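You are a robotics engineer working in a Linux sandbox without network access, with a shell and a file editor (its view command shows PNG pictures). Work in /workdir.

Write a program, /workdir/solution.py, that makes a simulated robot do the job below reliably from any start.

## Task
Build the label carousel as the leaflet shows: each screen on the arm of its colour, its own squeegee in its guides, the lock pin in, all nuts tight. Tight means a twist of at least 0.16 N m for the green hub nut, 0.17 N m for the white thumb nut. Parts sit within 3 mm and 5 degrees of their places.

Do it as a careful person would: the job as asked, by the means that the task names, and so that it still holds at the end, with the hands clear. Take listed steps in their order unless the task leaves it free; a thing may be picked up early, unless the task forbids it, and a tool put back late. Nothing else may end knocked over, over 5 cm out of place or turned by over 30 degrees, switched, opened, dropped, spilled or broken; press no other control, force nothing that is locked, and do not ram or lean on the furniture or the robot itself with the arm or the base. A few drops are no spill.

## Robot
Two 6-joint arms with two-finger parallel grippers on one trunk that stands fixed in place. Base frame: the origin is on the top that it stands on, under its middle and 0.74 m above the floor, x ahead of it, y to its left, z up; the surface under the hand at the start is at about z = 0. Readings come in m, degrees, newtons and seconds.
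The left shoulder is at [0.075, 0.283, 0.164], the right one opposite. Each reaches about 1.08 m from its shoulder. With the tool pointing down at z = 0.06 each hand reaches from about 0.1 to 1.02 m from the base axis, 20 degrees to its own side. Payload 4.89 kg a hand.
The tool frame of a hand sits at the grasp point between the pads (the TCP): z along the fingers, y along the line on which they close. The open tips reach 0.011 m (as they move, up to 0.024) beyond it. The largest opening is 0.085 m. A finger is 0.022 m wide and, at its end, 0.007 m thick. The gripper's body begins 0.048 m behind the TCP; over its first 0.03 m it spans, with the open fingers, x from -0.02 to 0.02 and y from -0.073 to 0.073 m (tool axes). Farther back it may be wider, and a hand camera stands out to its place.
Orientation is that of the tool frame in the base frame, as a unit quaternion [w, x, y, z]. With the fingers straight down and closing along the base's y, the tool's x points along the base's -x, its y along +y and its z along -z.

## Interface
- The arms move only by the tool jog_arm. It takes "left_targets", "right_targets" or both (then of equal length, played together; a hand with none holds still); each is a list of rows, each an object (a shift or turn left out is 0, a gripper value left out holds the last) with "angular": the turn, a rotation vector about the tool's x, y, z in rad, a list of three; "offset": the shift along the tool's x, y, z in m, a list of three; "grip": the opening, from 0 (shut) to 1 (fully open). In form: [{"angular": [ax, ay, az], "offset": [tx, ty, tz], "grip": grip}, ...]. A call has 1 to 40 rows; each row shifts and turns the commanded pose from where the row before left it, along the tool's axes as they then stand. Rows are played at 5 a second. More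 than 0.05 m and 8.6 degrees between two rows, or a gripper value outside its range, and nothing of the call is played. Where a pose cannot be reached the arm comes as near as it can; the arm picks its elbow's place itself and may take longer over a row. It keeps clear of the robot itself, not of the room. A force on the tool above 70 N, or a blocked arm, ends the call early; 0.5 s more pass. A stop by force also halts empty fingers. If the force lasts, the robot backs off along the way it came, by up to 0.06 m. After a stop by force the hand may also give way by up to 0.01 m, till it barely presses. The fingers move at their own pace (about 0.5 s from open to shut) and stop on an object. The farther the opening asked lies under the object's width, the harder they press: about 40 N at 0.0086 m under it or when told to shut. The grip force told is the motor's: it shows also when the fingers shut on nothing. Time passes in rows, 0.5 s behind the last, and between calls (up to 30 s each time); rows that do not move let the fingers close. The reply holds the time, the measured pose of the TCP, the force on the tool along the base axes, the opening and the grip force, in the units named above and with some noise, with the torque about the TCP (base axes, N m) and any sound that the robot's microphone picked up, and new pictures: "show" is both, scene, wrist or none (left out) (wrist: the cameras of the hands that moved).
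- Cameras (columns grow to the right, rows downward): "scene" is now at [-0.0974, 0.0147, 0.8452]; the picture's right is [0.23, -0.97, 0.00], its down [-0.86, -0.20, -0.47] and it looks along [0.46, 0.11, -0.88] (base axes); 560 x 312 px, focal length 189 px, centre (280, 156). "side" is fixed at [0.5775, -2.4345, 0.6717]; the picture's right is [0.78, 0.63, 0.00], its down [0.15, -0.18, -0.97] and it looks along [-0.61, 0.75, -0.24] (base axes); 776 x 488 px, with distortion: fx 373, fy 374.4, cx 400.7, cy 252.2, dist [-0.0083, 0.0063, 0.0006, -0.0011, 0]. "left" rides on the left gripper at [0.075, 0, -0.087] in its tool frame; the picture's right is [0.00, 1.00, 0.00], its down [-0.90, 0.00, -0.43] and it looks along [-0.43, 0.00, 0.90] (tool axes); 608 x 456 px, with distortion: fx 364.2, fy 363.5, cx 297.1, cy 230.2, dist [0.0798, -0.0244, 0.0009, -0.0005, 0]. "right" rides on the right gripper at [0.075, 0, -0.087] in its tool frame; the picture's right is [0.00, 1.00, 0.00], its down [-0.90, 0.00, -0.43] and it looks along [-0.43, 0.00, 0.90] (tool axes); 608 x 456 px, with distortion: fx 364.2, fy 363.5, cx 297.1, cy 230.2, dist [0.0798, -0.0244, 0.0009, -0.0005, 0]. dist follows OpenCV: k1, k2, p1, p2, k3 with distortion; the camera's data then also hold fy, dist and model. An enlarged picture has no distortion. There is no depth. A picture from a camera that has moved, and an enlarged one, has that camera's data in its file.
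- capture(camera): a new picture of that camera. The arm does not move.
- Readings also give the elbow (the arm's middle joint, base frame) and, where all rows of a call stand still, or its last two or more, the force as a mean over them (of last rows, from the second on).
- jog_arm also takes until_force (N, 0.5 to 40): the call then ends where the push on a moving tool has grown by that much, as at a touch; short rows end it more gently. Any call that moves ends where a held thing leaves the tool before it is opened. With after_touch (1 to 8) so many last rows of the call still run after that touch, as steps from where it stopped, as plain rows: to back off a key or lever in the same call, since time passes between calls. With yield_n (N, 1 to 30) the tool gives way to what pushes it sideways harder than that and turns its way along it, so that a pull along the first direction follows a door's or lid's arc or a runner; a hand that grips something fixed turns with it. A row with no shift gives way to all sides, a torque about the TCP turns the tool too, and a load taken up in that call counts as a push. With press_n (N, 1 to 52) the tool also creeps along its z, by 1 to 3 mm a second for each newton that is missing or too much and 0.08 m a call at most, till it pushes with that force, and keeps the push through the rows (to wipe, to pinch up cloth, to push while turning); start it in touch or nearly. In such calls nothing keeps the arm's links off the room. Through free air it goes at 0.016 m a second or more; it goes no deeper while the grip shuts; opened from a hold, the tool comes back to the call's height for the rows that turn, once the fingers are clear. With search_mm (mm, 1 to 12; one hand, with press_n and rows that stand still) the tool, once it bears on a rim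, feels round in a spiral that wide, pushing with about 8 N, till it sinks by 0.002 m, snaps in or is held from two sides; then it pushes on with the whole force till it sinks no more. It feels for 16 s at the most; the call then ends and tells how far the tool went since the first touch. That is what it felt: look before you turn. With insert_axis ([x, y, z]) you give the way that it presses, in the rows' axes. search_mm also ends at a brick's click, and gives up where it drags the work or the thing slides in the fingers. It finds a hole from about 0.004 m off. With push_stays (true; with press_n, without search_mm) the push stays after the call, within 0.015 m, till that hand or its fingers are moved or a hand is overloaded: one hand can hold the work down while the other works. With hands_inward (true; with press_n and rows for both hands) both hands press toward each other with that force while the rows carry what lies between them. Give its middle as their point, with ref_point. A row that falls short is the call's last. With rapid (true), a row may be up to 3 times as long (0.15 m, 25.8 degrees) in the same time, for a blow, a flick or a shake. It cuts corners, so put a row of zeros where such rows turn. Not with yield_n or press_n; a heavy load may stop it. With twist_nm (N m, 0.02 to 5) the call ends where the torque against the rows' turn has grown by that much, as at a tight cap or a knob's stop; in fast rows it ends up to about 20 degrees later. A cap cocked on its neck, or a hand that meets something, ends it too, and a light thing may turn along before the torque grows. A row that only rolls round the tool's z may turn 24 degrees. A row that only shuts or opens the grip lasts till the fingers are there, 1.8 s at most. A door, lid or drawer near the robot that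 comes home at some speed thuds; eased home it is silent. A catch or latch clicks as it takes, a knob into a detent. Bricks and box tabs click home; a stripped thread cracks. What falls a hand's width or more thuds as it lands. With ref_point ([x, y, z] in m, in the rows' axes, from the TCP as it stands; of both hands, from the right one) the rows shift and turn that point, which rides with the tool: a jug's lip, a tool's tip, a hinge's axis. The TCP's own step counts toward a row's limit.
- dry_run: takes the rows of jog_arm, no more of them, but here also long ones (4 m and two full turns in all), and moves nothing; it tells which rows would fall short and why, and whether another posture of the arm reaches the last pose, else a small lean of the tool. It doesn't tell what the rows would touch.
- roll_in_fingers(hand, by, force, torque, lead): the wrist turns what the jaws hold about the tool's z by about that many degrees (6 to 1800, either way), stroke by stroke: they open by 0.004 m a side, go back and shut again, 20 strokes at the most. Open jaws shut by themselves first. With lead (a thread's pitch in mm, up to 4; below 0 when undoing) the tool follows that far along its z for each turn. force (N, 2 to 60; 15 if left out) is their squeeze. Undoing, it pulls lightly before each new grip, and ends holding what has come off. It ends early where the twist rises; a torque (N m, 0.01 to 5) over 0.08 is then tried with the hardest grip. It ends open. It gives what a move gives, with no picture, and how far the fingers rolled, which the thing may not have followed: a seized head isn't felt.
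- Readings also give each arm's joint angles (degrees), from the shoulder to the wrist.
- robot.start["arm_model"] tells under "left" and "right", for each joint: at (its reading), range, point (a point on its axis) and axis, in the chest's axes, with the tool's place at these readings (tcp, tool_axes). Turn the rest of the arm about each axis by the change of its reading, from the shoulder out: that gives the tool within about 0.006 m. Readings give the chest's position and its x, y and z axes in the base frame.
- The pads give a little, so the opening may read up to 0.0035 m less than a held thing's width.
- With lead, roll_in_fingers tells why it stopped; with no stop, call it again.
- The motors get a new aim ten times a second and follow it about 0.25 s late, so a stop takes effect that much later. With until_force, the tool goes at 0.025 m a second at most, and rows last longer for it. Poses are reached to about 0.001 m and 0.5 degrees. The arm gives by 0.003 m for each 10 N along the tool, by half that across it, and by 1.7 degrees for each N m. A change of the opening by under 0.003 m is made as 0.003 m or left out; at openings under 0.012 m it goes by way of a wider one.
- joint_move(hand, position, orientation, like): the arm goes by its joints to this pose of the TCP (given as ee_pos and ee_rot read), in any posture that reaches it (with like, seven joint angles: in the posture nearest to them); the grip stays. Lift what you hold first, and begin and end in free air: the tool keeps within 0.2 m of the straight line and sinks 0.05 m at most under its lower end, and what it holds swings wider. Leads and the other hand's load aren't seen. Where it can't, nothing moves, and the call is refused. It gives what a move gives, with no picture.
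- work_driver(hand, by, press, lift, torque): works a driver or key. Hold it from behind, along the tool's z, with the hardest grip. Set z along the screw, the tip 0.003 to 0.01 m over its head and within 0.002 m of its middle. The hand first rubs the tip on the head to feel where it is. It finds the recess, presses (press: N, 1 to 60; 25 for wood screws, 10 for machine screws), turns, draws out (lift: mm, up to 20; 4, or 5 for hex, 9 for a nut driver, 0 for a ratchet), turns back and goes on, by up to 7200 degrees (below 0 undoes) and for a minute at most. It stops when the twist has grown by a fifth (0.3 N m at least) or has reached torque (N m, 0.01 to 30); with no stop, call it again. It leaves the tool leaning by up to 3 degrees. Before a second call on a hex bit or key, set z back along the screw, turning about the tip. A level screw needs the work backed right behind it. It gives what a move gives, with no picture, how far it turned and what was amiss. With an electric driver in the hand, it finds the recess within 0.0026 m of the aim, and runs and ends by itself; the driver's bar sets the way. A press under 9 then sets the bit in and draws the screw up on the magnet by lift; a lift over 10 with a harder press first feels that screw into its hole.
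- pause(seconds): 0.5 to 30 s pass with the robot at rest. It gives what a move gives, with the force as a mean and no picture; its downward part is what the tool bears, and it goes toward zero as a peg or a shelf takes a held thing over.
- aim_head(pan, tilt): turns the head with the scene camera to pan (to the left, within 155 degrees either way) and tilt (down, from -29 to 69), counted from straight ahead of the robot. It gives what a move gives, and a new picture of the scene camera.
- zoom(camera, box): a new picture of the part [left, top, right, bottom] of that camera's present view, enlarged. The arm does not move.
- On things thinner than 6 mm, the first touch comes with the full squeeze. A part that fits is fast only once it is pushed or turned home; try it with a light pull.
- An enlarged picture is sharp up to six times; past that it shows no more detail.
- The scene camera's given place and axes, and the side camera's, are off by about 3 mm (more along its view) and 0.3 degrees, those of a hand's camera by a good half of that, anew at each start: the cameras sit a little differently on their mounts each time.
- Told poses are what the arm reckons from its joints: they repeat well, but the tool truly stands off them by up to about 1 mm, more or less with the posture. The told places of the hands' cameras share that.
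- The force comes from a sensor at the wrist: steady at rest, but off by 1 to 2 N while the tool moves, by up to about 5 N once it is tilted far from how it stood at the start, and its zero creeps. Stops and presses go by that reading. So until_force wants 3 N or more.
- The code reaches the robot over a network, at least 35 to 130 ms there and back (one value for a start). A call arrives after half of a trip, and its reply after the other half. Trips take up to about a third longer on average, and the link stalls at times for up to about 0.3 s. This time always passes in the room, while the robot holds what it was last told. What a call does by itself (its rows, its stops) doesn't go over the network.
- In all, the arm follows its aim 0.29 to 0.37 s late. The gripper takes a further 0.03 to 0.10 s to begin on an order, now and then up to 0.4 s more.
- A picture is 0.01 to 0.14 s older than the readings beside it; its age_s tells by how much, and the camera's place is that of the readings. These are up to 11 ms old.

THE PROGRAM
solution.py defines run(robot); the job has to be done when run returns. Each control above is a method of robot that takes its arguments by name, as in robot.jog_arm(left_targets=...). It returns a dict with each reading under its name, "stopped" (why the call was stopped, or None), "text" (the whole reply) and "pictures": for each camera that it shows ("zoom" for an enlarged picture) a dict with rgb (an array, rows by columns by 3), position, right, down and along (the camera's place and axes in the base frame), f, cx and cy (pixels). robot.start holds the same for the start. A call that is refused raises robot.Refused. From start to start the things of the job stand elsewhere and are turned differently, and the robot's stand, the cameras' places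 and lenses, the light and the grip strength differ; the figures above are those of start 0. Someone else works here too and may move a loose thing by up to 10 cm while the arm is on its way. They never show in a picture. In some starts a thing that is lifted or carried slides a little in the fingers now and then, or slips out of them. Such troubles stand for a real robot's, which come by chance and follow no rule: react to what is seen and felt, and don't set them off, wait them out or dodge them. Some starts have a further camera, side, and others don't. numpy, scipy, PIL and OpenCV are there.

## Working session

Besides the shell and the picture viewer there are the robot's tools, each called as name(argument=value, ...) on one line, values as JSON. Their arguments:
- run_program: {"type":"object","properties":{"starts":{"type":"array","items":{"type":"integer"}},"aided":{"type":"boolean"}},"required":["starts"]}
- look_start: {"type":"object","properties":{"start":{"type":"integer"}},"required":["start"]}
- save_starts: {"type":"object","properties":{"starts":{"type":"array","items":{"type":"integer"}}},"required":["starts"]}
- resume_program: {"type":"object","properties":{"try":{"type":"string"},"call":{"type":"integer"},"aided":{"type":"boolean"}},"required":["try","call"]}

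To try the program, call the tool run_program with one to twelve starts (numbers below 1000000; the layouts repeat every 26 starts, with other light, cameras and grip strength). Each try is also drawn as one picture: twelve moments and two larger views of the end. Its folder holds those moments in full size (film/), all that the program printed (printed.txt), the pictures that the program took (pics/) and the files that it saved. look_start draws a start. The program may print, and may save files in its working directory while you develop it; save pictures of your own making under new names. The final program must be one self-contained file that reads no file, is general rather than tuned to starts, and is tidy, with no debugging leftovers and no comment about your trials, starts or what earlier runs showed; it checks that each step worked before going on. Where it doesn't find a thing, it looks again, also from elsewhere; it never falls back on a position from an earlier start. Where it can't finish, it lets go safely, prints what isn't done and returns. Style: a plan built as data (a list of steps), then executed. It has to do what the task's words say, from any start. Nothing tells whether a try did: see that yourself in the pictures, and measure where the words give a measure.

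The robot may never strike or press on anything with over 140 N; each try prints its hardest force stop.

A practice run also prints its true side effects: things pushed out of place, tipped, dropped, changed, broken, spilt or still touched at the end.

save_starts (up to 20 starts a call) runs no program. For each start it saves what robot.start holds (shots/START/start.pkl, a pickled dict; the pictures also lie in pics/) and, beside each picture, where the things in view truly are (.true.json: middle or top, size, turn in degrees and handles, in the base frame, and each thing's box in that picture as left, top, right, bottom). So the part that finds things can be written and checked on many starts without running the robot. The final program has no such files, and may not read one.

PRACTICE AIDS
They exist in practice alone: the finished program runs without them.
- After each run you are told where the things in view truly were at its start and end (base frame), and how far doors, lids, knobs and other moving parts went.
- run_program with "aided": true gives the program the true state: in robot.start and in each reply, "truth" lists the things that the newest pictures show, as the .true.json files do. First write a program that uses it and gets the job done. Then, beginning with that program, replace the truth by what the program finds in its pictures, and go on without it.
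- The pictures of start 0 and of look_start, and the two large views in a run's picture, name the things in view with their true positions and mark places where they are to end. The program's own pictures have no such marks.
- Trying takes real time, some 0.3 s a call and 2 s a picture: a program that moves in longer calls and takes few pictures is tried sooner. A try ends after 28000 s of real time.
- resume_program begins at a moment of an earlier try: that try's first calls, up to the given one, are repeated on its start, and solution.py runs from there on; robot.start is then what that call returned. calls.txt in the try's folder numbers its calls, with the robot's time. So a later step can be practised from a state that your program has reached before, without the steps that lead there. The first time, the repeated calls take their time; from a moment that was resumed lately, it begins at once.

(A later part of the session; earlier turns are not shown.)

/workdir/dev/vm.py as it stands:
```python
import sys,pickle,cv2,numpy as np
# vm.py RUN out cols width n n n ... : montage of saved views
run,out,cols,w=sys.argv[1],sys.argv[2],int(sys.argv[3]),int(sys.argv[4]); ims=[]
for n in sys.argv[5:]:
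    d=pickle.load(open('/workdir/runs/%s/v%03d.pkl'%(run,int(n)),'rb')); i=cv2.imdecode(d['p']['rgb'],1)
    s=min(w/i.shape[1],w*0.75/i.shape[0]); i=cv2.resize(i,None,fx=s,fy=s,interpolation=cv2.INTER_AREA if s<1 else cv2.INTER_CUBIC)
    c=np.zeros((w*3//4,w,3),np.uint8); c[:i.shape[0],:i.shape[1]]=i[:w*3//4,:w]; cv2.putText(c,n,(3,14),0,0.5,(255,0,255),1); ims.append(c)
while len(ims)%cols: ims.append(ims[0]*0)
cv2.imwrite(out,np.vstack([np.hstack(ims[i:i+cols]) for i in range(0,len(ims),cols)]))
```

run_program(starts=[209,211,213,215,216,218,220,223,225,227,229,232])

```text
start 209: the program crashed; ended at 2369 s after 1501 calls; force stops 0; side effects: none; picture: runs/053_start209/film.png
truly, at the start (base frame, m): carousel base middle [0.265, 0.21, 0.047], turned -91.0 degrees; white platen middle [0.344, 0.093, 0.006], turned -93.0 degrees; four-armed rotor middle [0.421, 0.426, 0.017], turned -5.0 degrees; yellow screen middle [0.475, 0.067, 0.014], turned 0.0 degrees; small yellow squeegee middle [0.467, -0.069, 0.033], turned -90.0 degrees; red screen middle [0.233, 0.404, 0.014], turned 117.0 degrees; small red squeegee middle [0.399, -0.069, 0.033], turned -90.0 degrees; blue screen middle [0.455, 0.25, 0.014], turned -177.0 degrees; small blue squeegee middle [0.501, -0.069, 0.033], turned -90.0 degrees; black screen middle [0.24, 0.066, 0.014], turned -3.0 degrees; small black squeegee middle [0.433, -0.069, 0.033], turned -90.0 degrees; green hub nut middle [0.508, -0.15, 0.008], turned 109.0 degrees; carousel leaflet middle [0.64, 0.225, 0.133], turned -91.0 degrees; exposure tube middle [0.365, -0.14, 0.02], turned -90.0 degrees; exposure tube middle [0.365, -0.178, 0.02], turned -90.0 degrees; light switch rocker middle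 [0.2, 0.535, 0.453], turned to 7.0 degrees (shut -7.0, open 7.0)
truly, at the end (base frame, m): carousel base middle [0.265, 0.21, 0.047], turned -91.0 degrees; white platen middle [0.199, 0.211, 0.052], turned -92.0 degrees; four-armed rotor middle [0.326, 0.209, 0.071], turned -91.0 degrees; yellow screen middle [0.475, 0.067, 0.014], turned 0.0 degrees; red screen middle [0.233, 0.404, 0.014], turned 117.0 degrees; small red squeegee middle [0.399, -0.069, 0.033], turned -90.0 degrees; blue screen middle [0.455, 0.25, 0.014], turned -177.0 degrees; black screen middle [0.24, 0.066, 0.014], turned -3.0 degrees; orange lock pin middle [0.082, 0.083, 0.007], turned 128.0 degrees; light switch rocker middle [0.2, 0.535, 0.453], turned to 7.0 degrees (shut -7.0, open 7.0); carousel leaflet middle [0.64, 0.225, 0.133], turned -91.0 degrees
truly, parts that move: light switch rocker turns from -7 (shut) to 7 (open) degrees: 7 at the start, 7 to 7 on the way, 7 at the end
[146] slide on collar (rotor): the right arm did not get where it was sent (injected drop)
[146] slide on collar (rotor): the collar is not in the fingers
[537] slide on collar (rotor): the collar is not to be seen
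[906] slide on collar (rotor): the collar is not to be seen
[1308] slide on collar (rotor): the collar is not to be seen
dev cap

start 211: the program ran to its end; ended at 684 s after 432 calls; force stops 0; side effects: none; picture: runs/053_start211/film.png
truly, at the start (base frame, m): carousel base middle [0.339, 0.26, 0.047], turned -90.0 degrees; white platen middle [0.393, 0.096, 0.006], turned 113.0 degrees; four-armed rotor middle [0.4, 0.498, 0.017], turned -90.0 degrees; white collar middle [0.665, -0.004, 0.004], turned -48.0 degrees; yellow screen middle [0.503, 0.112, 0.014], turned 1.0 degrees; small yellow squeegee middle [0.517, -0.019, 0.033], turned -90.0 degrees; red screen middle [0.219, 0.414, 0.014], turned -84.0 degrees; small red squeegee middle [0.449, -0.019, 0.033], turned -90.0 degrees; blue screen middle [0.525, 0.403, 0.014], turned 180.0 degrees; small blue squeegee middle [0.551, -0.019, 0.033], turned -90.0 degrees; black screen middle [0.275, 0.117, 0.014], turned 0.0 degrees; small black squeegee middle [0.483, -0.019, 0.033], turned -90.0 degrees; exposure box leaflet middle [0.692, -0.4, 0.133], turned -90.0 degrees; carousel leaflet middle [0.688, 0.277, 0.133], turned -89.0 degrees; exposure tube middle [0.415, -0.204, 0.02], turned -90.0 degrees; exposure box middle [0.45, -0.4, 0.038], turned -90.0 degrees
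truly, at the end (base frame, m): carousel base middle [0.339, 0.26, 0.047], turned -90.0 degrees; white platen middle [0.272, 0.26, 0.052], turned 90.0 degrees; four-armed rotor middle [0.4, 0.259, 0.071], turned -90.0 degrees; yellow screen middle [0.295, 0.26, 0.075], turned -90.0 degrees; small yellow squeegee middle [0.517, -0.019, 0.033], turned -90.0 degrees; red screen middle [0.399, 0.154, 0.074], turned -1.0 degrees; small red squeegee middle [0.449, -0.019, 0.033], turned -90.0 degrees; blue screen middle [0.505, 0.259, 0.075], turned 90.0 degrees; small blue squeegee middle [0.551, -0.019, 0.033], turned -90.0 degrees; black screen middle [0.4, 0.364, 0.075], turned 180.0 degrees; small black squeegee middle [0.483, -0.019, 0.033], turned -90.0 degrees; green hub nut middle [0.4, 0.259, 0.09], turned -114.0 degrees; exposure box leaflet middle [0.692, -0.4, 0.133], turned -90.0 degrees; exposure box middle [0.45, -0.4, 0.038], turned -90.0 degrees
truly, parts that move: light switch rocker turns from -7 (shut) to 7 (open) degrees: 7 at the start, 7 to 7 on the way, 7 at the end
[91] slide on bearing ring (base): the bearing ring is not in the fingers
[177] slide on collar (rotor): the left arm did not get where it was sent (injected drop)
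[177] slide on collar (rotor): the collar is not in the fingers

start 213: the program ran to its end; ended at 879 s after 489 calls; force stops 0; side effects: none; picture: runs/053_start213/film.png
truly, at the start (base frame, m): carousel base middle [0.339, 0.26, 0.047], turned -90.0 degrees; white platen middle [0.1, 0.295, 0.006], turned -29.0 degrees; brass bearing ring middle [0.333, -0.024, 0.004], turned -1.0 degrees; four-armed rotor middle [0.4, 0.498, 0.017], turned -90.0 degrees; yellow screen middle [0.491, 0.11, 0.014], turned -2.0 degrees; small yellow squeegee middle [0.517, -0.019, 0.033], turned -90.0 degrees; red screen middle [0.275, 0.403, 0.014], turned 180.0 degrees; small red squeegee middle [0.449, -0.019, 0.033], turned -90.0 degrees; blue screen middle [0.525, 0.403, 0.014], turned 180.0 degrees; small blue squeegee middle [0.551, -0.019, 0.033], turned -90.0 degrees; black screen middle [0.33, 0.098, 0.014], turned -61.0 degrees; small black squeegee middle [0.483, -0.019, 0.033], turned -90.0 degrees; orange lock pin middle [0.376, 0.342, 0.007], turned -56.0 degrees; green hub nut middle [0.385, -0.041, 0.008], turned 8.0 degrees; white thumb nut middle [0.268, -0.06, 0.008], turned 59.0 degrees; white thumb nut middle [0.178, 0.013, 0.008], turned 113.0 degrees
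truly, at the end (base frame, m): carousel base middle [0.339, 0.26, 0.047], turned -90.0 degrees; white platen middle [0.272, 0.26, 0.052], turned 90.0 degrees; four-armed rotor middle [0.4, 0.259, 0.071], turned -90.0 degrees; yellow screen middle [0.295, 0.26, 0.075], turned -91.0 degrees; small yellow squeegee middle [0.517, -0.019, 0.033], turned -90.0 degrees; red screen middle [0.4, 0.155, 0.074], turned 0.0 degrees; small red squeegee middle [0.449, -0.019, 0.033], turned -90.0 degrees; blue screen middle [0.505, 0.259, 0.076], turned 89.0 degrees; small blue squeegee middle [0.551, -0.019, 0.033], turned -90.0 degrees; black screen middle [0.399, 0.364, 0.075], turned -179.0 degrees; small black squeegee middle [0.483, -0.019, 0.033], turned -90.0 degrees; orange lock pin middle [0.374, 0.234, 0.061], turned -138.0 degrees; green hub nut middle [0.4, 0.259, 0.09], turned 53.0 degrees; white thumb nut middle [0.268, -0.06, 0.008], turned 59.0 degrees; white thumb nut middle [0.178, 0.013, 0.008], turned 113.0 degrees; white thumb nut middle [0.083, 0.056, 0.008], turned -57.0 degrees
[82] slide on bearing ring (base): the bearing ring is not in the fingers
[146] slide on platen (base): the right arm did not get where it was sent (injected drop)
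[146] slide on platen (base): the platen is not in the fingers
[288] screw on hub nut (rotor): the right arm did not get where it was sent (injected drop)
[288] screw on hub nut (rotor): the hub nut is not in the fingers
[454] slide on black screen (rotor): the right arm did not get where it was sent (injected drop)
[454] slide on black screen (rotor): the black screen is not in the fingers

start 215: the program ran to its end; ended at 3132 s after 903 calls; force stops 0; side effects: none; picture: runs/053_start215/film.png
truly, at the start (base frame, m): carousel base middle [0.347, 0.37, 0.047], turned -87.0 degrees; white platen middle [0.416, 0.267, 0.006], turned -86.0 degrees; brass bearing ring middle [0.396, 0.179, 0.004], turned -114.0 degrees; four-armed rotor middle [0.367, 0.588, 0.017], turned -88.0 degrees; yellow screen middle [0.506, 0.174, 0.014], turned 88.0 degrees; small yellow squeegee middle [0.517, 0.081, 0.033], turned -90.0 degrees; red screen middle [0.176, 0.546, 0.014], turned -123.0 degrees; small red squeegee middle [0.449, 0.081, 0.033], turned -90.0 degrees; blue screen middle [0.526, 0.525, 0.014], turned -175.0 degrees; small blue squeegee middle [0.551, 0.081, 0.033], turned -90.0 degrees; black screen middle [0.297, 0.15, 0.014], turned -11.0 degrees; small black squeegee middle [0.483, 0.081, 0.033], turned -90.0 degrees; orange lock pin middle [0.501, 0.402, 0.007], turned -17.0 degrees; green hub nut middle [0.189, 0.176, 0.008], turned 177.0 degrees; exposure tube middle [0.415, 0.01, 0.02], turned -90.0 degrees; exposure tube middle [0.415, -0.028, 0.02], turned -90.0 degrees
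truly, at the end (base frame, m): carousel base middle [0.347, 0.37, 0.047], turned -87.0 degrees; white platen middle [0.28, 0.367, 0.052], turned -87.0 degrees; brass bearing ring middle [0.408, 0.373, 0.05], turned -85.0 degrees; four-armed rotor middle [0.408, 0.373, 0.071], turned -88.0 degrees; white collar middle [0.408, 0.373, 0.078], turned -144.0 degrees; yellow screen middle [0.506, 0.174, 0.014], turned 88.0 degrees; small yellow squeegee middle [0.517, 0.081, 0.033], turned -90.0 degrees; red screen middle [0.176, 0.546, 0.014], turned -123.0 degrees; small red squeegee middle [0.449, 0.081, 0.033], turned -90.0 degrees; blue screen middle [0.526, 0.525, 0.014], turned -175.0 degrees; small blue squeegee middle [0.551, 0.081, 0.033], turned -90.0 degrees; black screen middle [0.297, 0.15, 0.014], turned -11.0 degrees; small black squeegee middle [0.483, 0.081, 0.033], turned -90.0 degrees; orange lock pin middle [0.384, 0.346, 0.061], turned -92.0 degrees; green hub nut middle [0.377, 0.389, 0.078], turned -25.0 degrees; white thumb nut middle [0.292, 0.236, 0.011], turned -40.0 degrees
[107] slide on platen (base): the right arm did not get where it was sent (injected drop)
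[107] slide on platen (base): the thumb nut is not in the fingers
[265] screw on hub nut (rotor): the right arm did not get where it was sent (injected drop)
[265] screw on hub nut (rotor): the hub nut is not in the fingers
[733] screw on hub nut (rotor): the hub nut is not where it was
[754] screw on hub nut (rotor): the hub nut cannot be reached
[774] screw on hub nut (rotor): the hub nut cannot be reached
[793] screw on hub nut (rotor): the hub nut cannot be reached
[811] screw on hub nut (rotor): the hub nut cannot be reached
[828] screw on hub nut (rotor): the hub nut cannot be reached
[846] screw on hub nut (rotor): the hub nut cannot be reached
[864] screw on hub nut (rotor): the hub nut cannot be reached
[884] screw on hub nut (rotor): the hub nut cannot be reached
[901] screw on hub nut (rotor): the hub nut cannot be reached
[901] FAILED 7 hub nut

start 216: the program ran to its end; ended at 749 s after 454 calls; force stops 0; side effects: none; picture: runs/053_start216/film.png
truly, at the start (base frame, m): carousel base middle [0.347, 0.482, 0.047], turned -91.0 degrees; white platen middle [0.404, 0.35, 0.006], turned -80.0 degrees; four-armed rotor middle [0.394, 0.677, 0.017], turned -89.0 degrees; white collar middle [0.63, 0.168, 0.004], turned -65.0 degrees; yellow screen middle [0.519, 0.333, 0.014], turned 0.0 degrees; small yellow squeegee middle [0.517, 0.181, 0.033], turned -90.0 degrees; small red squeegee middle [0.449, 0.181, 0.033], turned -90.0 degrees; blue screen middle [0.525, 0.603, 0.014], turned 180.0 degrees; small blue squeegee middle [0.551, 0.181, 0.033], turned -90.0 degrees; black screen middle [0.298, 0.265, 0.014], turned -2.0 degrees; small black squeegee middle [0.483, 0.181, 0.033], turned -90.0 degrees; orange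 lock pin middle [0.269, 0.372, 0.007], turned 179.0 degrees; white thumb nut middle [0.712, 0.208, 0.008], turned -127.0 degrees; exposure tube middle [0.415, 0.072, 0.02], turned -90.0 degrees; exposure tube middle [0.415, 0.11, 0.02], turned -90.0 degrees; exposure tube middle [0.415, 0.034, 0.02], turned -90.0 degrees
truly, at the end (base frame, m): carousel base middle [0.347, 0.482, 0.047], turned -91.0 degrees; white platen middle [0.279, 0.483, 0.052], turned -91.0 degrees; four-armed rotor middle [0.408, 0.481, 0.071], turned -91.0 degrees; white collar middle [0.408, 0.481, 0.078], turned 18.0 degrees; yellow screen middle [0.303, 0.483, 0.075], turned -92.0 degrees; small yellow squeegee middle [0.517, 0.181, 0.033], turned -90.0 degrees; red screen middle [0.405, 0.376, 0.074], turned -2.0 degrees; small red squeegee middle [0.449, 0.181, 0.033], turned -90.0 degrees; blue screen middle [0.512, 0.478, 0.074], turned 88.0 degrees; small blue squeegee middle [0.551, 0.181, 0.033], turned -90.0 degrees; black screen middle [0.409, 0.585, 0.075], turned 179.0 degrees; small black squeegee middle [0.483, 0.181, 0.033], turned -90.0 degrees; orange lock pin middle [0.382, 0.455, 0.061], turned -98.0 degrees; framed glass middle [0.445, -0.47, 0.006], turned 0.0 degrees
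truly, parts that move: light switch rocker turns from -7 (shut) to 7 (open) degrees: 7 at the start, 7 to 7 on the way, 7 at the end
[149] slide on platen (base): the left arm did not get where it was sent (stopped in row 7 (left hand): the held thing left the tool; the commanded pose is now the measured one)
[149] slide on platen (base): the platen is not in the fingers
[168] slide on platen (base): the left arm did not get where it was sent (injected drop)
[168] slide on platen (base): the platen is not in the fingers
[298] screw on hub nut (rotor): the right arm did not get where it was sent (injected drop)
[298] screw on hub nut (rotor): the hub nut is not in the fingers

start 218: the program ran to its end; ended at 1007 s after 565 calls; force stops 0; side effects: none; picture: runs/053_start218/film.png
truly, at the start (base frame, m): carousel base middle [0.339, 0.46, 0.047], turned -90.0 degrees; white platen middle [0.374, 0.354, 0.006], turned -92.0 degrees; brass bearing ring middle [0.339, 0.184, 0.004], turned -176.0 degrees; four-armed rotor middle [0.373, 0.695, 0.017], turned 94.0 degrees; white collar middle [0.255, 0.088, 0.004], turned -174.0 degrees; yellow screen middle [0.525, 0.317, 0.014], turned 0.0 degrees; small yellow squeegee middle [0.517, 0.181, 0.033], turned -90.0 degrees; red screen middle [0.143, 0.593, 0.014], turned -28.0 degrees; small red squeegee middle [0.449, 0.181, 0.033], turned -90.0 degrees; blue screen middle [0.52, 0.6, 0.014], turned 177.0 degrees; small blue squeegee middle [0.551, 0.181, 0.033], turned -90.0 degrees; black screen middle [0.203, 0.337, 0.014], turned 100.0 degrees; small black squeegee middle [0.483, 0.181, 0.033], turned -90.0 degrees; orange lock pin middle [0.494, 0.493, 0.007], turned 53.0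 degrees; green hub nut middle [0.257, 0.225, 0.008], turned -86.0 degrees; white thumb nut middle [0.617, 0.21, 0.008], turned -31.0 degrees
truly, at the end (base frame, m): carousel base middle [0.339, 0.46, 0.047], turned -90.0 degrees; white platen middle [0.272, 0.46, 0.052], turned -91.0 degrees; four-armed rotor middle [0.4, 0.459, 0.071], turned -92.0 degrees; white collar middle [0.4, 0.459, 0.078], turned -100.0 degrees; yellow screen middle [0.295, 0.461, 0.075], turned -90.0 degrees; small yellow squeegee middle [0.517, 0.181, 0.033], turned -90.0 degrees; red screen middle [0.397, 0.355, 0.074], turned -2.0 degrees; small red squeegee middle [0.449, 0.181, 0.033], turned -90.0 degrees; blue screen middle [0.505, 0.456, 0.075], turned 88.0 degrees; small blue squeegee middle [0.551, 0.181, 0.033], turned -90.0 degrees; black screen middle [0.403, 0.564, 0.075], turned 179.0 degrees; small black squeegee middle [0.483, 0.181, 0.033], turned -90.0 degrees; orange lock pin middle [0.374, 0.434, 0.061], turned 11.0 degrees; green hub nut middle [0.4, 0.46, 0.09], turned -27.0 degrees; white thumb nut middle [0.055, 0.192, 0.008], turned -20.0 degrees; framed glass middle [0.445, -0.47, 0.006], turned 0.0 degrees
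[199] lock lock pin (rotor): the right arm did not get where it was sent (injected drop)
[199] lock lock pin (rotor): the lock pin is not in the fingers
[353] slide on yellow screen (rotor): the red screen is not free to be taken
[439] slide on red screen (rotor): the right arm did not get where it was sent (injected drop)
[439] slide on red screen (rotor): the red screen is not in the fingers
[536] slide on black screen (rotor): the left arm did not get where it was sent (injected drop)
[536] slide on black screen (rotor): the black screen is not in the fingers

start 220: the program ran to its end; ended at 757 s after 454 calls; force stops 0; side effects: none; picture: runs/053_start220/film.png
truly, at the start (base frame, m): carousel base middle [0.339, 0.26, 0.047], turned -90.0 degrees; white platen middle [0.143, 0.068, 0.006], turned 59.0 degrees; brass bearing ring middle [0.635, -0.018, 0.004], turned 149.0 degrees; four-armed rotor middle [0.4, 0.498, 0.017], turned -90.0 degrees; white collar middle [0.442, 0.159, 0.004], turned -26.0 degrees; yellow screen middle [0.438, 0.075, 0.014], turned -91.0 degrees; small yellow squeegee middle [0.517, -0.019, 0.033], turned -90.0 degrees; red screen middle [0.239, 0.449, 0.014], turned 24.0 degrees; small red squeegee middle [0.449, -0.019, 0.033], turned -90.0 degrees; blue screen middle [0.528, 0.387, 0.014], turned 179.0 degrees; small blue squeegee middle [0.551, -0.019, 0.033], turned -90.0 degrees; black screen middle [0.275, 0.117, 0.014], turned 0.0 degrees; small black squeegee middle [0.483, -0.019, 0.033], turned -90.0 degrees; orange lock pin middle [0.487, 0.259, 0.007], turned -9.0 degrees; white thumb nut middle [0.55, 0.216, 0.008], turned -108.0 degrees; carousel leaflet middle [0.694, 0.243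, 0.133], turned -90.0 degrees
truly, at the end (base frame, m): carousel base middle [0.339, 0.26, 0.047], turned -90.0 degrees; four-armed rotor middle [0.4, 0.259, 0.071], turned -91.0 degrees; white collar middle [0.4, 0.259, 0.078], turned -25.0 degrees; yellow screen middle [0.295, 0.261, 0.075], turned -91.0 degrees; small yellow squeegee middle [0.517, -0.019, 0.033], turned -90.0 degrees; red screen middle [0.399, 0.154, 0.074], turned 0.0 degrees; small red squeegee middle [0.449, -0.019, 0.033], turned -90.0 degrees; blue screen middle [0.505, 0.256, 0.075], turned 88.0 degrees; small blue squeegee middle [0.551, -0.019, 0.033], turned -90.0 degrees; black screen middle [0.402, 0.364, 0.075], turned 179.0 degrees; small black squeegee middle [0.483, -0.019, 0.033], turned -90.0 degrees; orange lock pin middle [0.374, 0.234, 0.061], turned -112.0 degrees; green hub nut middle [0.4, 0.259, 0.09], turned -61.0 degrees; white thumb nut middle [0.21, -0.02, 0.008], turned -154.0 degrees; exposure box leaflet middle [0.692, -0.4, 0.133], turned -90.0 degrees; exposure box middle [0.45, -0.4, 0.038], turned -90.0 degrees
[86] slide on bearing ring (base): the left arm did not get where it was sent (injected drop)
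[86] slide on bearing ring (base): the bearing ring is not in the fingers
[128] slide on platen (base): the left arm did not get where it was sent (injected drop)
[128] slide on platen (base): the platen is not in the fingers
[215] slide on collar (rotor): the left arm did not get where it was sent (injected drop)
[215] slide on collar (rotor): the collar is not in the fingers

start 223: the program ran to its end; ended at 886 s after 515 calls; force stops 0; side effects: none; picture: runs/053_start223/film.png
truly, at the start (base frame, m): carousel base middle [0.339, 0.36, 0.047], turned -90.0 degrees; brass bearing ring middle [0.124, 0.099, 0.004], turned 103.0 degrees; four-armed rotor middle [0.4, 0.598, 0.017], turned -90.0 degrees; white collar middle [0.199, 0.13, 0.004], turned 139.0 degrees; yellow screen middle [0.454, 0.223, 0.014], turned 79.0 degrees; small yellow squeegee middle [0.517, 0.081, 0.033], turned -90.0 degrees; red screen middle [0.269, 0.504, 0.014], turned 179.0 degrees; small red squeegee middle [0.449, 0.081, 0.033], turned -90.0 degrees; blue screen middle [0.521, 0.422, 0.014], turned 177.0 degrees; small blue squeegee middle [0.551, 0.081, 0.033], turned -90.0 degrees; black screen middle [0.285, 0.217, 0.014], turned 2.0 degrees; small black squeegee middle [0.483, 0.081, 0.033], turned -90.0 degrees; orange lock pin middle [0.523, 0.637, 0.007], turned -9.0 degrees; green hub nut middle [0.696, 0.092, 0.008], turned -76.0 degrees; white thumb nut middle [0.094, 0.196, 0.008], turned -57.0 degrees; white thumb nut middle [0.164, 0.019, 0.008], turned 147.0 degrees
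truly, at the end (base frame, m): carousel base middle [0.339, 0.36, 0.047], turned -90.0 degrees; four-armed rotor middle [0.4, 0.36, 0.071], turned -90.0 degrees; yellow screen middle [0.295, 0.36, 0.075], turned -90.0 degrees; small yellow squeegee middle [0.517, 0.081, 0.033], turned -90.0 degrees; red screen middle [0.398, 0.256, 0.074], turned -1.0 degrees; small red squeegee middle [0.449, 0.081, 0.033], turned -90.0 degrees; blue screen middle [0.505, 0.36, 0.075], turned 90.0 degrees; small blue squeegee middle [0.551, 0.081, 0.033], turned -90.0 degrees; black screen middle [0.399, 0.465, 0.075], turned -179.0 degrees; small black squeegee middle [0.483, 0.081, 0.033], turned -90.0 degrees; orange lock pin middle [0.375, 0.335, 0.061], turned -110.0 degrees; green hub nut middle [0.4, 0.36, 0.09], turned -71.0 degrees; white thumb nut middle [0.094, 0.196, 0.008], turned -57.0 degrees; white thumb nut middle [0.164, 0.019, 0.008], turned 147.0 degrees; exposure box leaflet middle [0.692, -0.3, 0.133], turned -90.0 degrees
[90] slide on bearing ring (base): the left arm did not get where it was sent (injected drop)
[90] slide on bearing ring (base): the bearing ring is not in the fingers
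[128] slide on platen (base): the left arm did not get where it was sent (out of reach)
[192] slide on rotor (base): the left arm did not get where it was sent (injected drop)
[192] slide on rotor (base): the rotor is not in the fingers
[253] lock lock pin (rotor): the left arm did not get where it was sent (injected drop)
[253] lock lock pin (rotor): the lock pin is not in the fingers

start 225: the program crashed; ended at 2960 s after 1501 calls; force stops 0; side effects: none; picture: runs/053_start225/film.png
truly, at the start (base frame, m): carousel base middle [0.289, 0.41, 0.047], turned -90.0 degrees; white platen middle [0.095, 0.302, 0.006], turned -63.0 degrees; brass bearing ring middle [0.08, 0.191, 0.004], turned -101.0 degrees; four-armed rotor middle [0.346, 0.64, 0.017], turned -87.0 degrees; white collar middle [0.531, 0.061, 0.004], turned -38.0 degrees; yellow screen middle [0.48, 0.308, 0.014], turned -2.0 degrees; small yellow squeegee middle [0.467, 0.131, 0.033], turned -90.0 degrees; red screen middle [0.083, 0.582, 0.014], turned -48.0 degrees; small red squeegee middle [0.399, 0.131, 0.033], turned -90.0 degrees; blue screen middle [0.478, 0.484, 0.014], turned -180.0 degrees; small blue squeegee middle [0.501, 0.131, 0.033], turned -90.0 degrees; black screen middle [0.235, 0.249, 0.014], turned 11.0 degrees; small black squeegee middle [0.433, 0.131, 0.033], turned -90.0 degrees; orange lock pin middle [0.401, 0.52, 0.007], turned 71.0 degrees; green hub nut middle [0.201, 0.011, 0.008], turned -56.0 degrees; white thumb nut middle [0.143, 0.115, 0.008], turned 51.0 degrees
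truly, at the end (base frame, m): carousel base middle [0.289, 0.41, 0.047], turned -90.0 degrees; white platen middle [0.095, 0.302, 0.006], turned -63.0 degrees; four-armed rotor middle [0.346, 0.64, 0.017], turned -87.0 degrees; yellow screen middle [0.48, 0.308, 0.014], turned -2.0 degrees; small yellow squeegee middle [0.467, 0.131, 0.033], turned -90.0 degrees; red screen middle [0.083, 0.582, 0.014], turned -48.0 degrees; small red squeegee middle [0.399, 0.131, 0.033], turned -90.0 degrees; blue screen middle [0.478, 0.484, 0.014], turned -180.0 degrees; small blue squeegee middle [0.501, 0.131, 0.033], turned -90.0 degrees; black screen middle [0.235, 0.249, 0.014], turned 11.0 degrees; small black squeegee middle [0.433, 0.131, 0.033], turned -90.0 degrees; orange lock pin middle [0.401, 0.52, 0.007], turned 71.0 degrees; green hub nut middle [0.201, 0.011, 0.008], turned -56.0 degrees; white thumb nut middle [0.143, 0.115, 0.008], turned 51.0 degrees; white thumb nut middle [0.25, 0.139, 0.008], turned -93.0 degrees; white thumb nut middle [0.137, 0.029, 0.008], turned -166.0 degrees
[88] slide on bearing ring (base): the right arm did not get where it was sent (injected drop)
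[88] slide on bearing ring (base): the bearing ring is not in the fingers
[514] slide on bearing ring (base): the bearing ring is not to be seen
[955] slide on bearing ring (base): the bearing ring is not to be seen
[1409] slide on bearing ring (base): the bearing ring is not to be seen
dev cap

start 227: the program ran to its end; ended at 1084 s after 623 calls; force stops 0; side effects: none; picture: runs/053_start227/film.png
truly, at the start (base frame, m): carousel base middle [0.35, 0.585, 0.047], turned -98.0 degrees; white platen middle [0.137, 0.579, 0.006], turned -105.0 degrees; brass bearing ring middle [0.629, 0.309, 0.004], turned 152.0 degrees; four-armed rotor middle [0.4, 0.798, 0.017], turned -90.0 degrees; white collar middle [0.537, 0.127, 0.004], turned 16.0 degrees; yellow screen middle [0.525, 0.417, 0.014], turned 0.0 degrees; small yellow squeegee middle [0.517, 0.281, 0.033], turned -90.0 degrees; red screen middle [0.155, 0.713, 0.014], turned 5.0 degrees; small red squeegee middle [0.449, 0.281, 0.033], turned -90.0 degrees; blue screen middle [0.525, 0.703, 0.014], turned 180.0 degrees; small blue squeegee middle [0.551, 0.281, 0.033], turned -90.0 degrees; black screen middle [0.3, 0.381, 0.014], turned -81.0 degrees; small black squeegee middle [0.483, 0.281, 0.033], turned -90.0 degrees; orange lock pin middle [0.391, 0.476, 0.007], turned 83.0 degrees; green hub nut middle [0.172, 0.233, 0.008], turned 160.0 degrees; white thumb nut middle [0.419, 0.435, 0.008], turned -110.0 degrees
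truly, at the end (base frame, m): carousel base middle [0.35, 0.584, 0.047], turned -98.0 degrees; white platen middle [0.284, 0.594, 0.052], turned 82.0 degrees; brass bearing ring middle [0.411, 0.575, 0.05], turned -112.0 degrees; four-armed rotor middle [0.411, 0.576, 0.071], turned -98.0 degrees; white collar middle [0.411, 0.576, 0.078], turned 150.0 degrees; yellow screen middle [0.307, 0.591, 0.075], turned -98.0 degrees; small yellow squeegee middle [0.517, 0.281, 0.033], turned -90.0 degrees; red screen middle [0.395, 0.472, 0.074], turned -9.0 degrees; small red squeegee middle [0.449, 0.281, 0.033], turned -90.0 degrees; blue screen middle [0.514, 0.56, 0.075], turned 82.0 degrees; small blue squeegee middle [0.551, 0.281, 0.033], turned -90.0 degrees; black screen middle [0.425, 0.68, 0.075], turned 172.0 degrees; small black squeegee middle [0.483, 0.281, 0.033], turned -90.0 degrees; orange lock pin middle [0.382, 0.554, 0.061], turned 27.0 degrees; green hub nut middle [0.411, 0.576, 0.09], turned -116.0 degrees; white thumb nut middle [0.491, 0.4, 0.008], turned -65.0 degrees
[123] slide on platen (base): the left arm did not get where it was sent (injected drop)
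[123] slide on platen (base): the platen is not in the fingers
[206] slide on collar (rotor): the left arm did not get where it was sent (stopped in row 4 (left hand): the held thing left the tool; the commanded pose is now the measured one)
[206] slide on collar (rotor): the collar is not in the fingers
[332] screw on hub nut (rotor): the left arm did not get where it was sent (injected drop)
[332] screw on hub nut (rotor): the hub nut is not in the fingers
[397] screw on hub nut (rotor): the hub nut is not in the fingers
[522] slide on red screen (rotor): the right arm did not get where it was sent (injected drop)
[522] slide on red screen (rotor): the black screen is not in the fingers

start 229: the program ran to its end; ended at 1305 s after 750 calls; force stops 0; side effects: none; picture: runs/053_start229/film.png
truly, at the start (base frame, m): carousel base middle [0.317, 0.464, 0.047], turned -92.0 degrees; white platen middle [0.339, 0.326, 0.006], turned -114.0 degrees; brass bearing ring middle [0.544, 0.476, 0.004], turned -51.0 degrees; four-armed rotor middle [0.4, 0.698, 0.017], turned -90.0 degrees; yellow screen middle [0.525, 0.317, 0.014], turned 0.0 degrees; small yellow squeegee middle [0.517, 0.181, 0.033], turned -90.0 degrees; red screen middle [0.177, 0.644, 0.014], turned 141.0 degrees; small red squeegee middle [0.449, 0.181, 0.033], turned -90.0 degrees; blue screen middle [0.529, 0.593, 0.014], turned -180.0 degrees; small blue squeegee middle [0.551, 0.181, 0.033], turned -90.0 degrees; black screen middle [0.188, 0.289, 0.014], turned -88.0 degrees; small black squeegee middle [0.483, 0.181, 0.033], turned -90.0 degrees; orange lock pin middle [0.487, 0.422, 0.007], turned 48.0 degrees; green hub nut middle [0.667, 0.188, 0.008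], turned -45.0 degrees; white thumb nut middle [0.283, 0.206, 0.008], turned 95.0 degrees; white thumb nut middle [0.54, 0.085, 0.008], turned 47.0 degrees
truly, at the end (base frame, m): carousel base middle [0.317, 0.464, 0.047], turned -92.0 degrees; white platen middle [0.25, 0.466, 0.052], turned -92.0 degrees; brass bearing ring middle [0.378, 0.463, 0.05], turned -39.0 degrees; four-armed rotor middle [0.378, 0.462, 0.071], turned -92.0 degrees; white collar middle [0.378, 0.463, 0.078], turned 21.0 degrees; yellow screen middle [0.273, 0.465, 0.075], turned -91.0 degrees; small yellow squeegee middle [0.517, 0.181, 0.033], turned -90.0 degrees; red screen middle [0.374, 0.357, 0.074], turned -3.0 degrees; small red squeegee middle [0.449, 0.181, 0.033], turned -90.0 degrees; blue screen middle [0.483, 0.459, 0.075], turned 88.0 degrees; small blue squeegee middle [0.551, 0.181, 0.033], turned -90.0 degrees; black screen middle [0.38, 0.567, 0.075], turned 178.0 degrees; small black squeegee middle [0.483, 0.181, 0.033], turned -90.0 degrees; orange lock pin middle [0.352, 0.437, 0.061], turned -115.0 degrees; green hub nut middle [0.378, 0.462, 0.09], turned -62.0 degrees; white thumb nut middle [0.283, 0.206, 0.008], turned 95.0 degrees
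[161] slide on collar (rotor): the right arm did not get where it was sent (injected drop)
[161] slide on collar (rotor): the collar is not in the fingers
[179] slide on collar (rotor): the right arm did not get where it was sent (injected drop)
[179] slide on collar (rotor): the black screen is not in the fingers
[208] slide on collar (rotor): the collar is not where it was
[697] slide on blue screen (rotor): the left arm did not get where it was sent (stopped in row 5 (left hand): the held thing left the tool; the commanded pose is now the measured one)
[697] slide on blue screen (rotor): the blue screen is not in the fingers

start 232: the program ran to its end; ended at 2583 s after 954 calls; force stops 0; side effects: none; picture: runs/053_start232/film.png
truly, at the start (base frame, m): carousel base middle [0.339, 0.31, 0.047], turned -90.0 degrees; white platen middle [0.116, 0.285, 0.006], turned -48.0 degrees; brass bearing ring middle [0.38, 0.205, 0.004], turned 143.0 degrees; four-armed rotor middle [0.4, 0.548, 0.017], turned -90.0 degrees; yellow screen middle [0.525, 0.172, 0.014], turned -4.0 degrees; small yellow squeegee middle [0.517, 0.031, 0.033], turned -90.0 degrees; red screen middle [0.238, 0.482, 0.014], turned -180.0 degrees; small red squeegee middle [0.449, 0.031, 0.033], turned -90.0 degrees; blue screen middle [0.525, 0.453, 0.014], turned 180.0 degrees; small blue squeegee middle [0.551, 0.031, 0.033], turned -90.0 degrees; black screen middle [0.275, 0.167, 0.014], turned 0.0 degrees; small black squeegee middle [0.483, 0.031, 0.033], turned -90.0 degrees; orange lock pin middle [0.44, 0.128, 0.007], turned 103.0 degrees; green hub nut middle [0.57, -0.088, 0.008], turned 30.0 degrees; white thumb nut middle [0.381, 0.082, 0.008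], turned -77.0 degrees; carousel leaflet middle [0.696, 0.317, 0.133], turned -91.0 degrees
truly, at the end (base frame, m): carousel base middle [0.339, 0.31, 0.047], turned -90.0 degrees; white platen middle [0.272, 0.31, 0.052], turned -91.0 degrees; four-armed rotor middle [0.4, 0.309, 0.071], turned -89.0 degrees; yellow screen middle [0.091, 0.191, 0.014], turned -150.0 degrees; small yellow squeegee middle [0.517, 0.031, 0.033], turned -90.0 degrees; red screen middle [0.265, 0.316, 0.073], turned -117.0 degrees; small red squeegee middle [0.449, 0.031, 0.033], turned -90.0 degrees; blue screen middle [0.525, 0.453, 0.014], turned 180.0 degrees; small blue squeegee middle [0.551, 0.031, 0.033], turned -90.0 degrees; black screen middle [0.275, 0.167, 0.014], turned 0.0 degrees; small black squeegee middle [0.483, 0.031, 0.033], turned -90.0 degrees; green hub nut middle [0.4, 0.309, 0.09], turned 114.0 degrees; white thumb nut middle [0.073, 0.066, 0.008], turned -133.0 degrees; exposure box leaflet middle [0.692, -0.35, 0.133], turned -90.0 degrees; exposure box middle [0.45, -0.35, 0.038], turned -90.0 degrees
truly, parts that move: light switch rocker turns from -7 (shut) to 7 (open) degrees: 7 at the start, 7 to 7 on the way, 7 at the end
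[291] slide on yellow screen (rotor): the right arm did not get where it was sent (injected drop)
[291] slide on yellow screen (rotor): the red screen is not in the fingers
[498] slide on yellow screen (rotor): the yellow screen does not go down
[517] slide on yellow screen (rotor): the yellow screen does not go down
[556] slide on yellow screen (rotor): the yellow screen does not go down
[575] slide on yellow screen (rotor): the yellow screen does not go down
[599] slide on yellow screen (rotor): the right arm did not get where it was sent (injected drop)
[599] slide on yellow screen (rotor): the yellow screen is not in the fingers
[656] slide on yellow screen (rotor): the red screen is not where it was
[882] slide on yellow screen (rotor): the yellow screen does not go down
[900] slide on yellow screen (rotor): the yellow screen does not go down
[942] slide on yellow screen (rotor): the yellow screen does not go down
[942] FAILED 9 yellow screen
```

```bash
cd /workdir; grep -h "leant on" runs/053*/log.txt | cut -c1-250 | head; for s in 209 225 215 232; do echo == $s; grep -n "INJECT" runs/053_start$s/log.txt; done; ls runs/053_start209 | grep -v "^[vo][0-9]" ; ls runs/053_start209/film; cat dev/o.py; cat dev/lg.sh
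```

```text
== 209
84:[145 t220 c25] INJECT collar (133.9 -4.7 70.0 yaw 150.0 lean 0.0)
== 225
53:[87 t142 c20] INJECT bearing ring (352.3 409.0 107.7 yaw 90.0 lean 0.4)
== 215
65:[106 t177 c26] INJECT thumb nut (214.6 220.3 51.2 yaw 26.0 lean 8.3)
194:[264 t475 c113] INJECT hub nut (408.5 373.0 107.0 yaw 62.8 lean 0.4)
== 232
159:[290 t529 c36] INJECT red screen (377.7 242.3 241.7 yaw 161.9 lean 19.6)
345:[598 t1451 c449] INJECT yellow screen (232.1 281.9 88.7 yaw -126.7 lean 2.2)
calls.txt
film
film.png
log.txt
pics
printed.txt
solution.py
state_0.pkl
state_1.pkl
state_2.pkl
state_3.pkl
state_4.pkl
state_5.pkl
00_0s.png
01_64s.png
02_129s.png
03_212s.png
04_342s.png
05_525s.png
06_803s.png
07_991s.png
08_1226s.png
09_1516s.png
10_1964s.png
11_2369s.png
# offline helpers
exec(open('/workdir/dev/t6.py').read().rsplit("\nif __name__",1)[0])
def getjob(f):
    n=int(f.split('start')[1].split('/')[0]); job=Job(Fake(n%26),PLAN); load_state(job,'/workdir/runs/'+f); job.part('base').step=PLAN[1]; return job
#!/bin/bash
# lg.sh run [from] [to]: compact log
grep -v "check.*no$\|joints allow a turn about the tool's z of: \[[-0-9., ]*\]$\|touch$\|mount \[" /workdir/runs/$1*/log.txt | awk -v a=${2:-0} -v b=${3:-99999} '{n=substr($1,2)+0; if(n>=a&&n<=b) print}' | cut -c1-${W:-210}
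```

View /workdir/runs/053_start209/film.png

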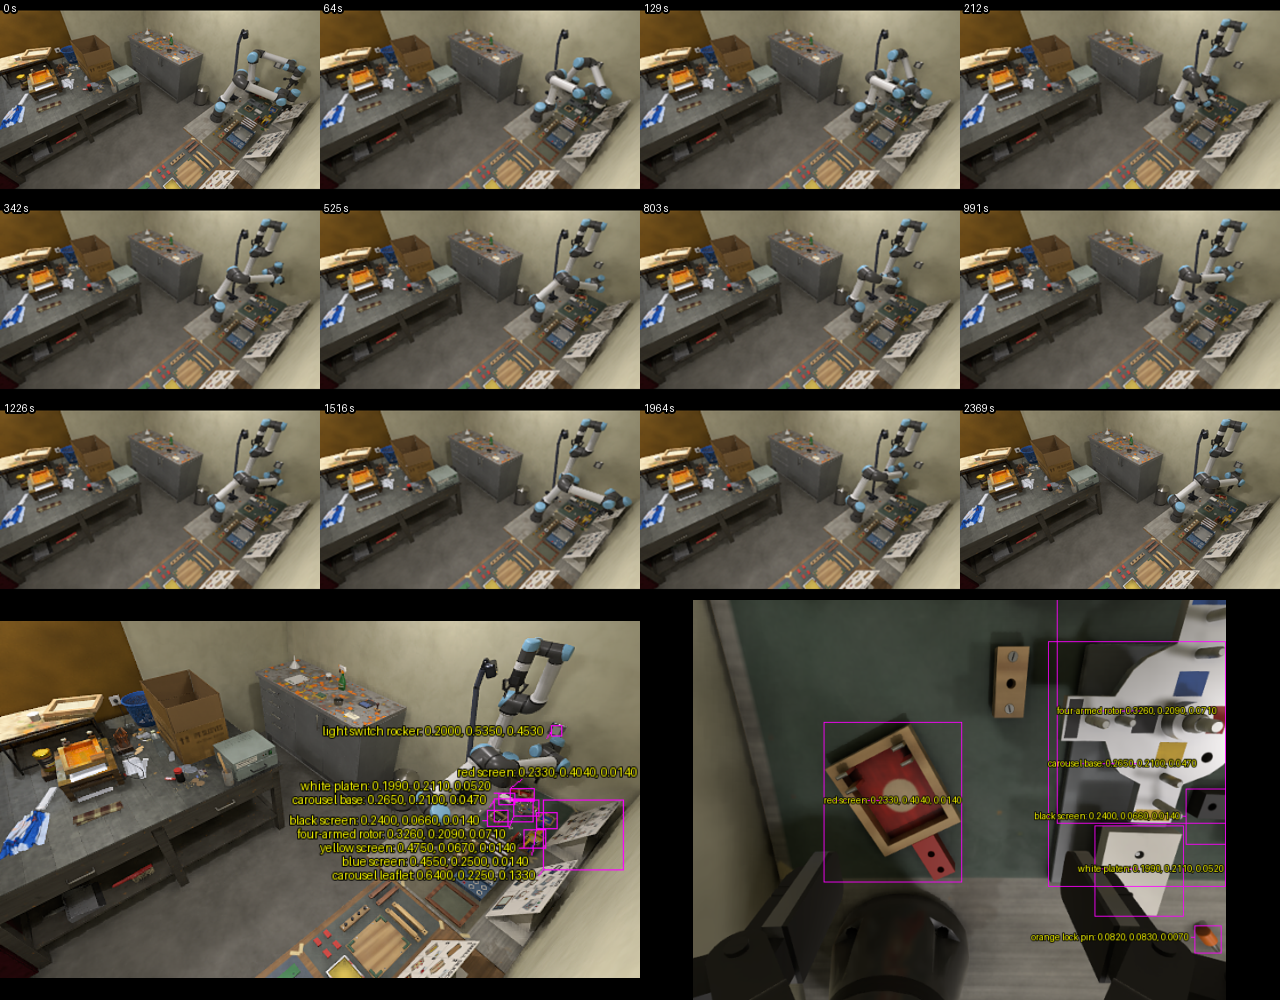

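```bash
cd /workdir && bash dev/lg.sh 053_start209 135 200 | head -30; ls runs/053_start209/v*.pkl | sed 's/.*\/v//; s/.pkl//' | sort -n | awk '$1>135' | head -24 | tr '\n' ' '; python dev/vm.py 053_start209 /tmp/m.png 4 400 $(ls runs/053_start209/v*.pkl | sed 's/.*\/v//; s/.pkl//' | sort -n | awk '$1>135' | head -12)
```

```text
[136 t208 c24]   check collar (133.7 -4.8 -0.0 yaw 150.0 lean 0.0) score 0.98 n 143 col 0.18 OK
[138 t210 c24]      > dry_run {} every row is in reach
[144 t219 c25]      > dry_run {} every row is in reach
[145 t220 c25] INJECT collar (133.9 -4.7 70.0 yaw 150.0 lean 0.0)
[146 t222 c25] PRINT slide on collar (rotor): the right arm did not get where it was sent (injected drop)
[146 t222 c25] PRINT slide on collar (rotor): the collar is not in the fingers
[147 t222 c25]      > dry_run {} every row is in reach
[157 t228 c33]      > dry_run {} every row is in reach
[170 t247 c44]      > dry_run {} every row is in reach
[178 t262 c50]      > dry_run {} every row is in reach
[191 t274 c60]      > dry_run {} every row is in reach
[200 t290 c70]      > dry_run {} every row is in reach
136 150 151 152 153 154 155 156 160 161 162 163 164 165 166 167 168 169 172 173 174 175 176 177 
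```

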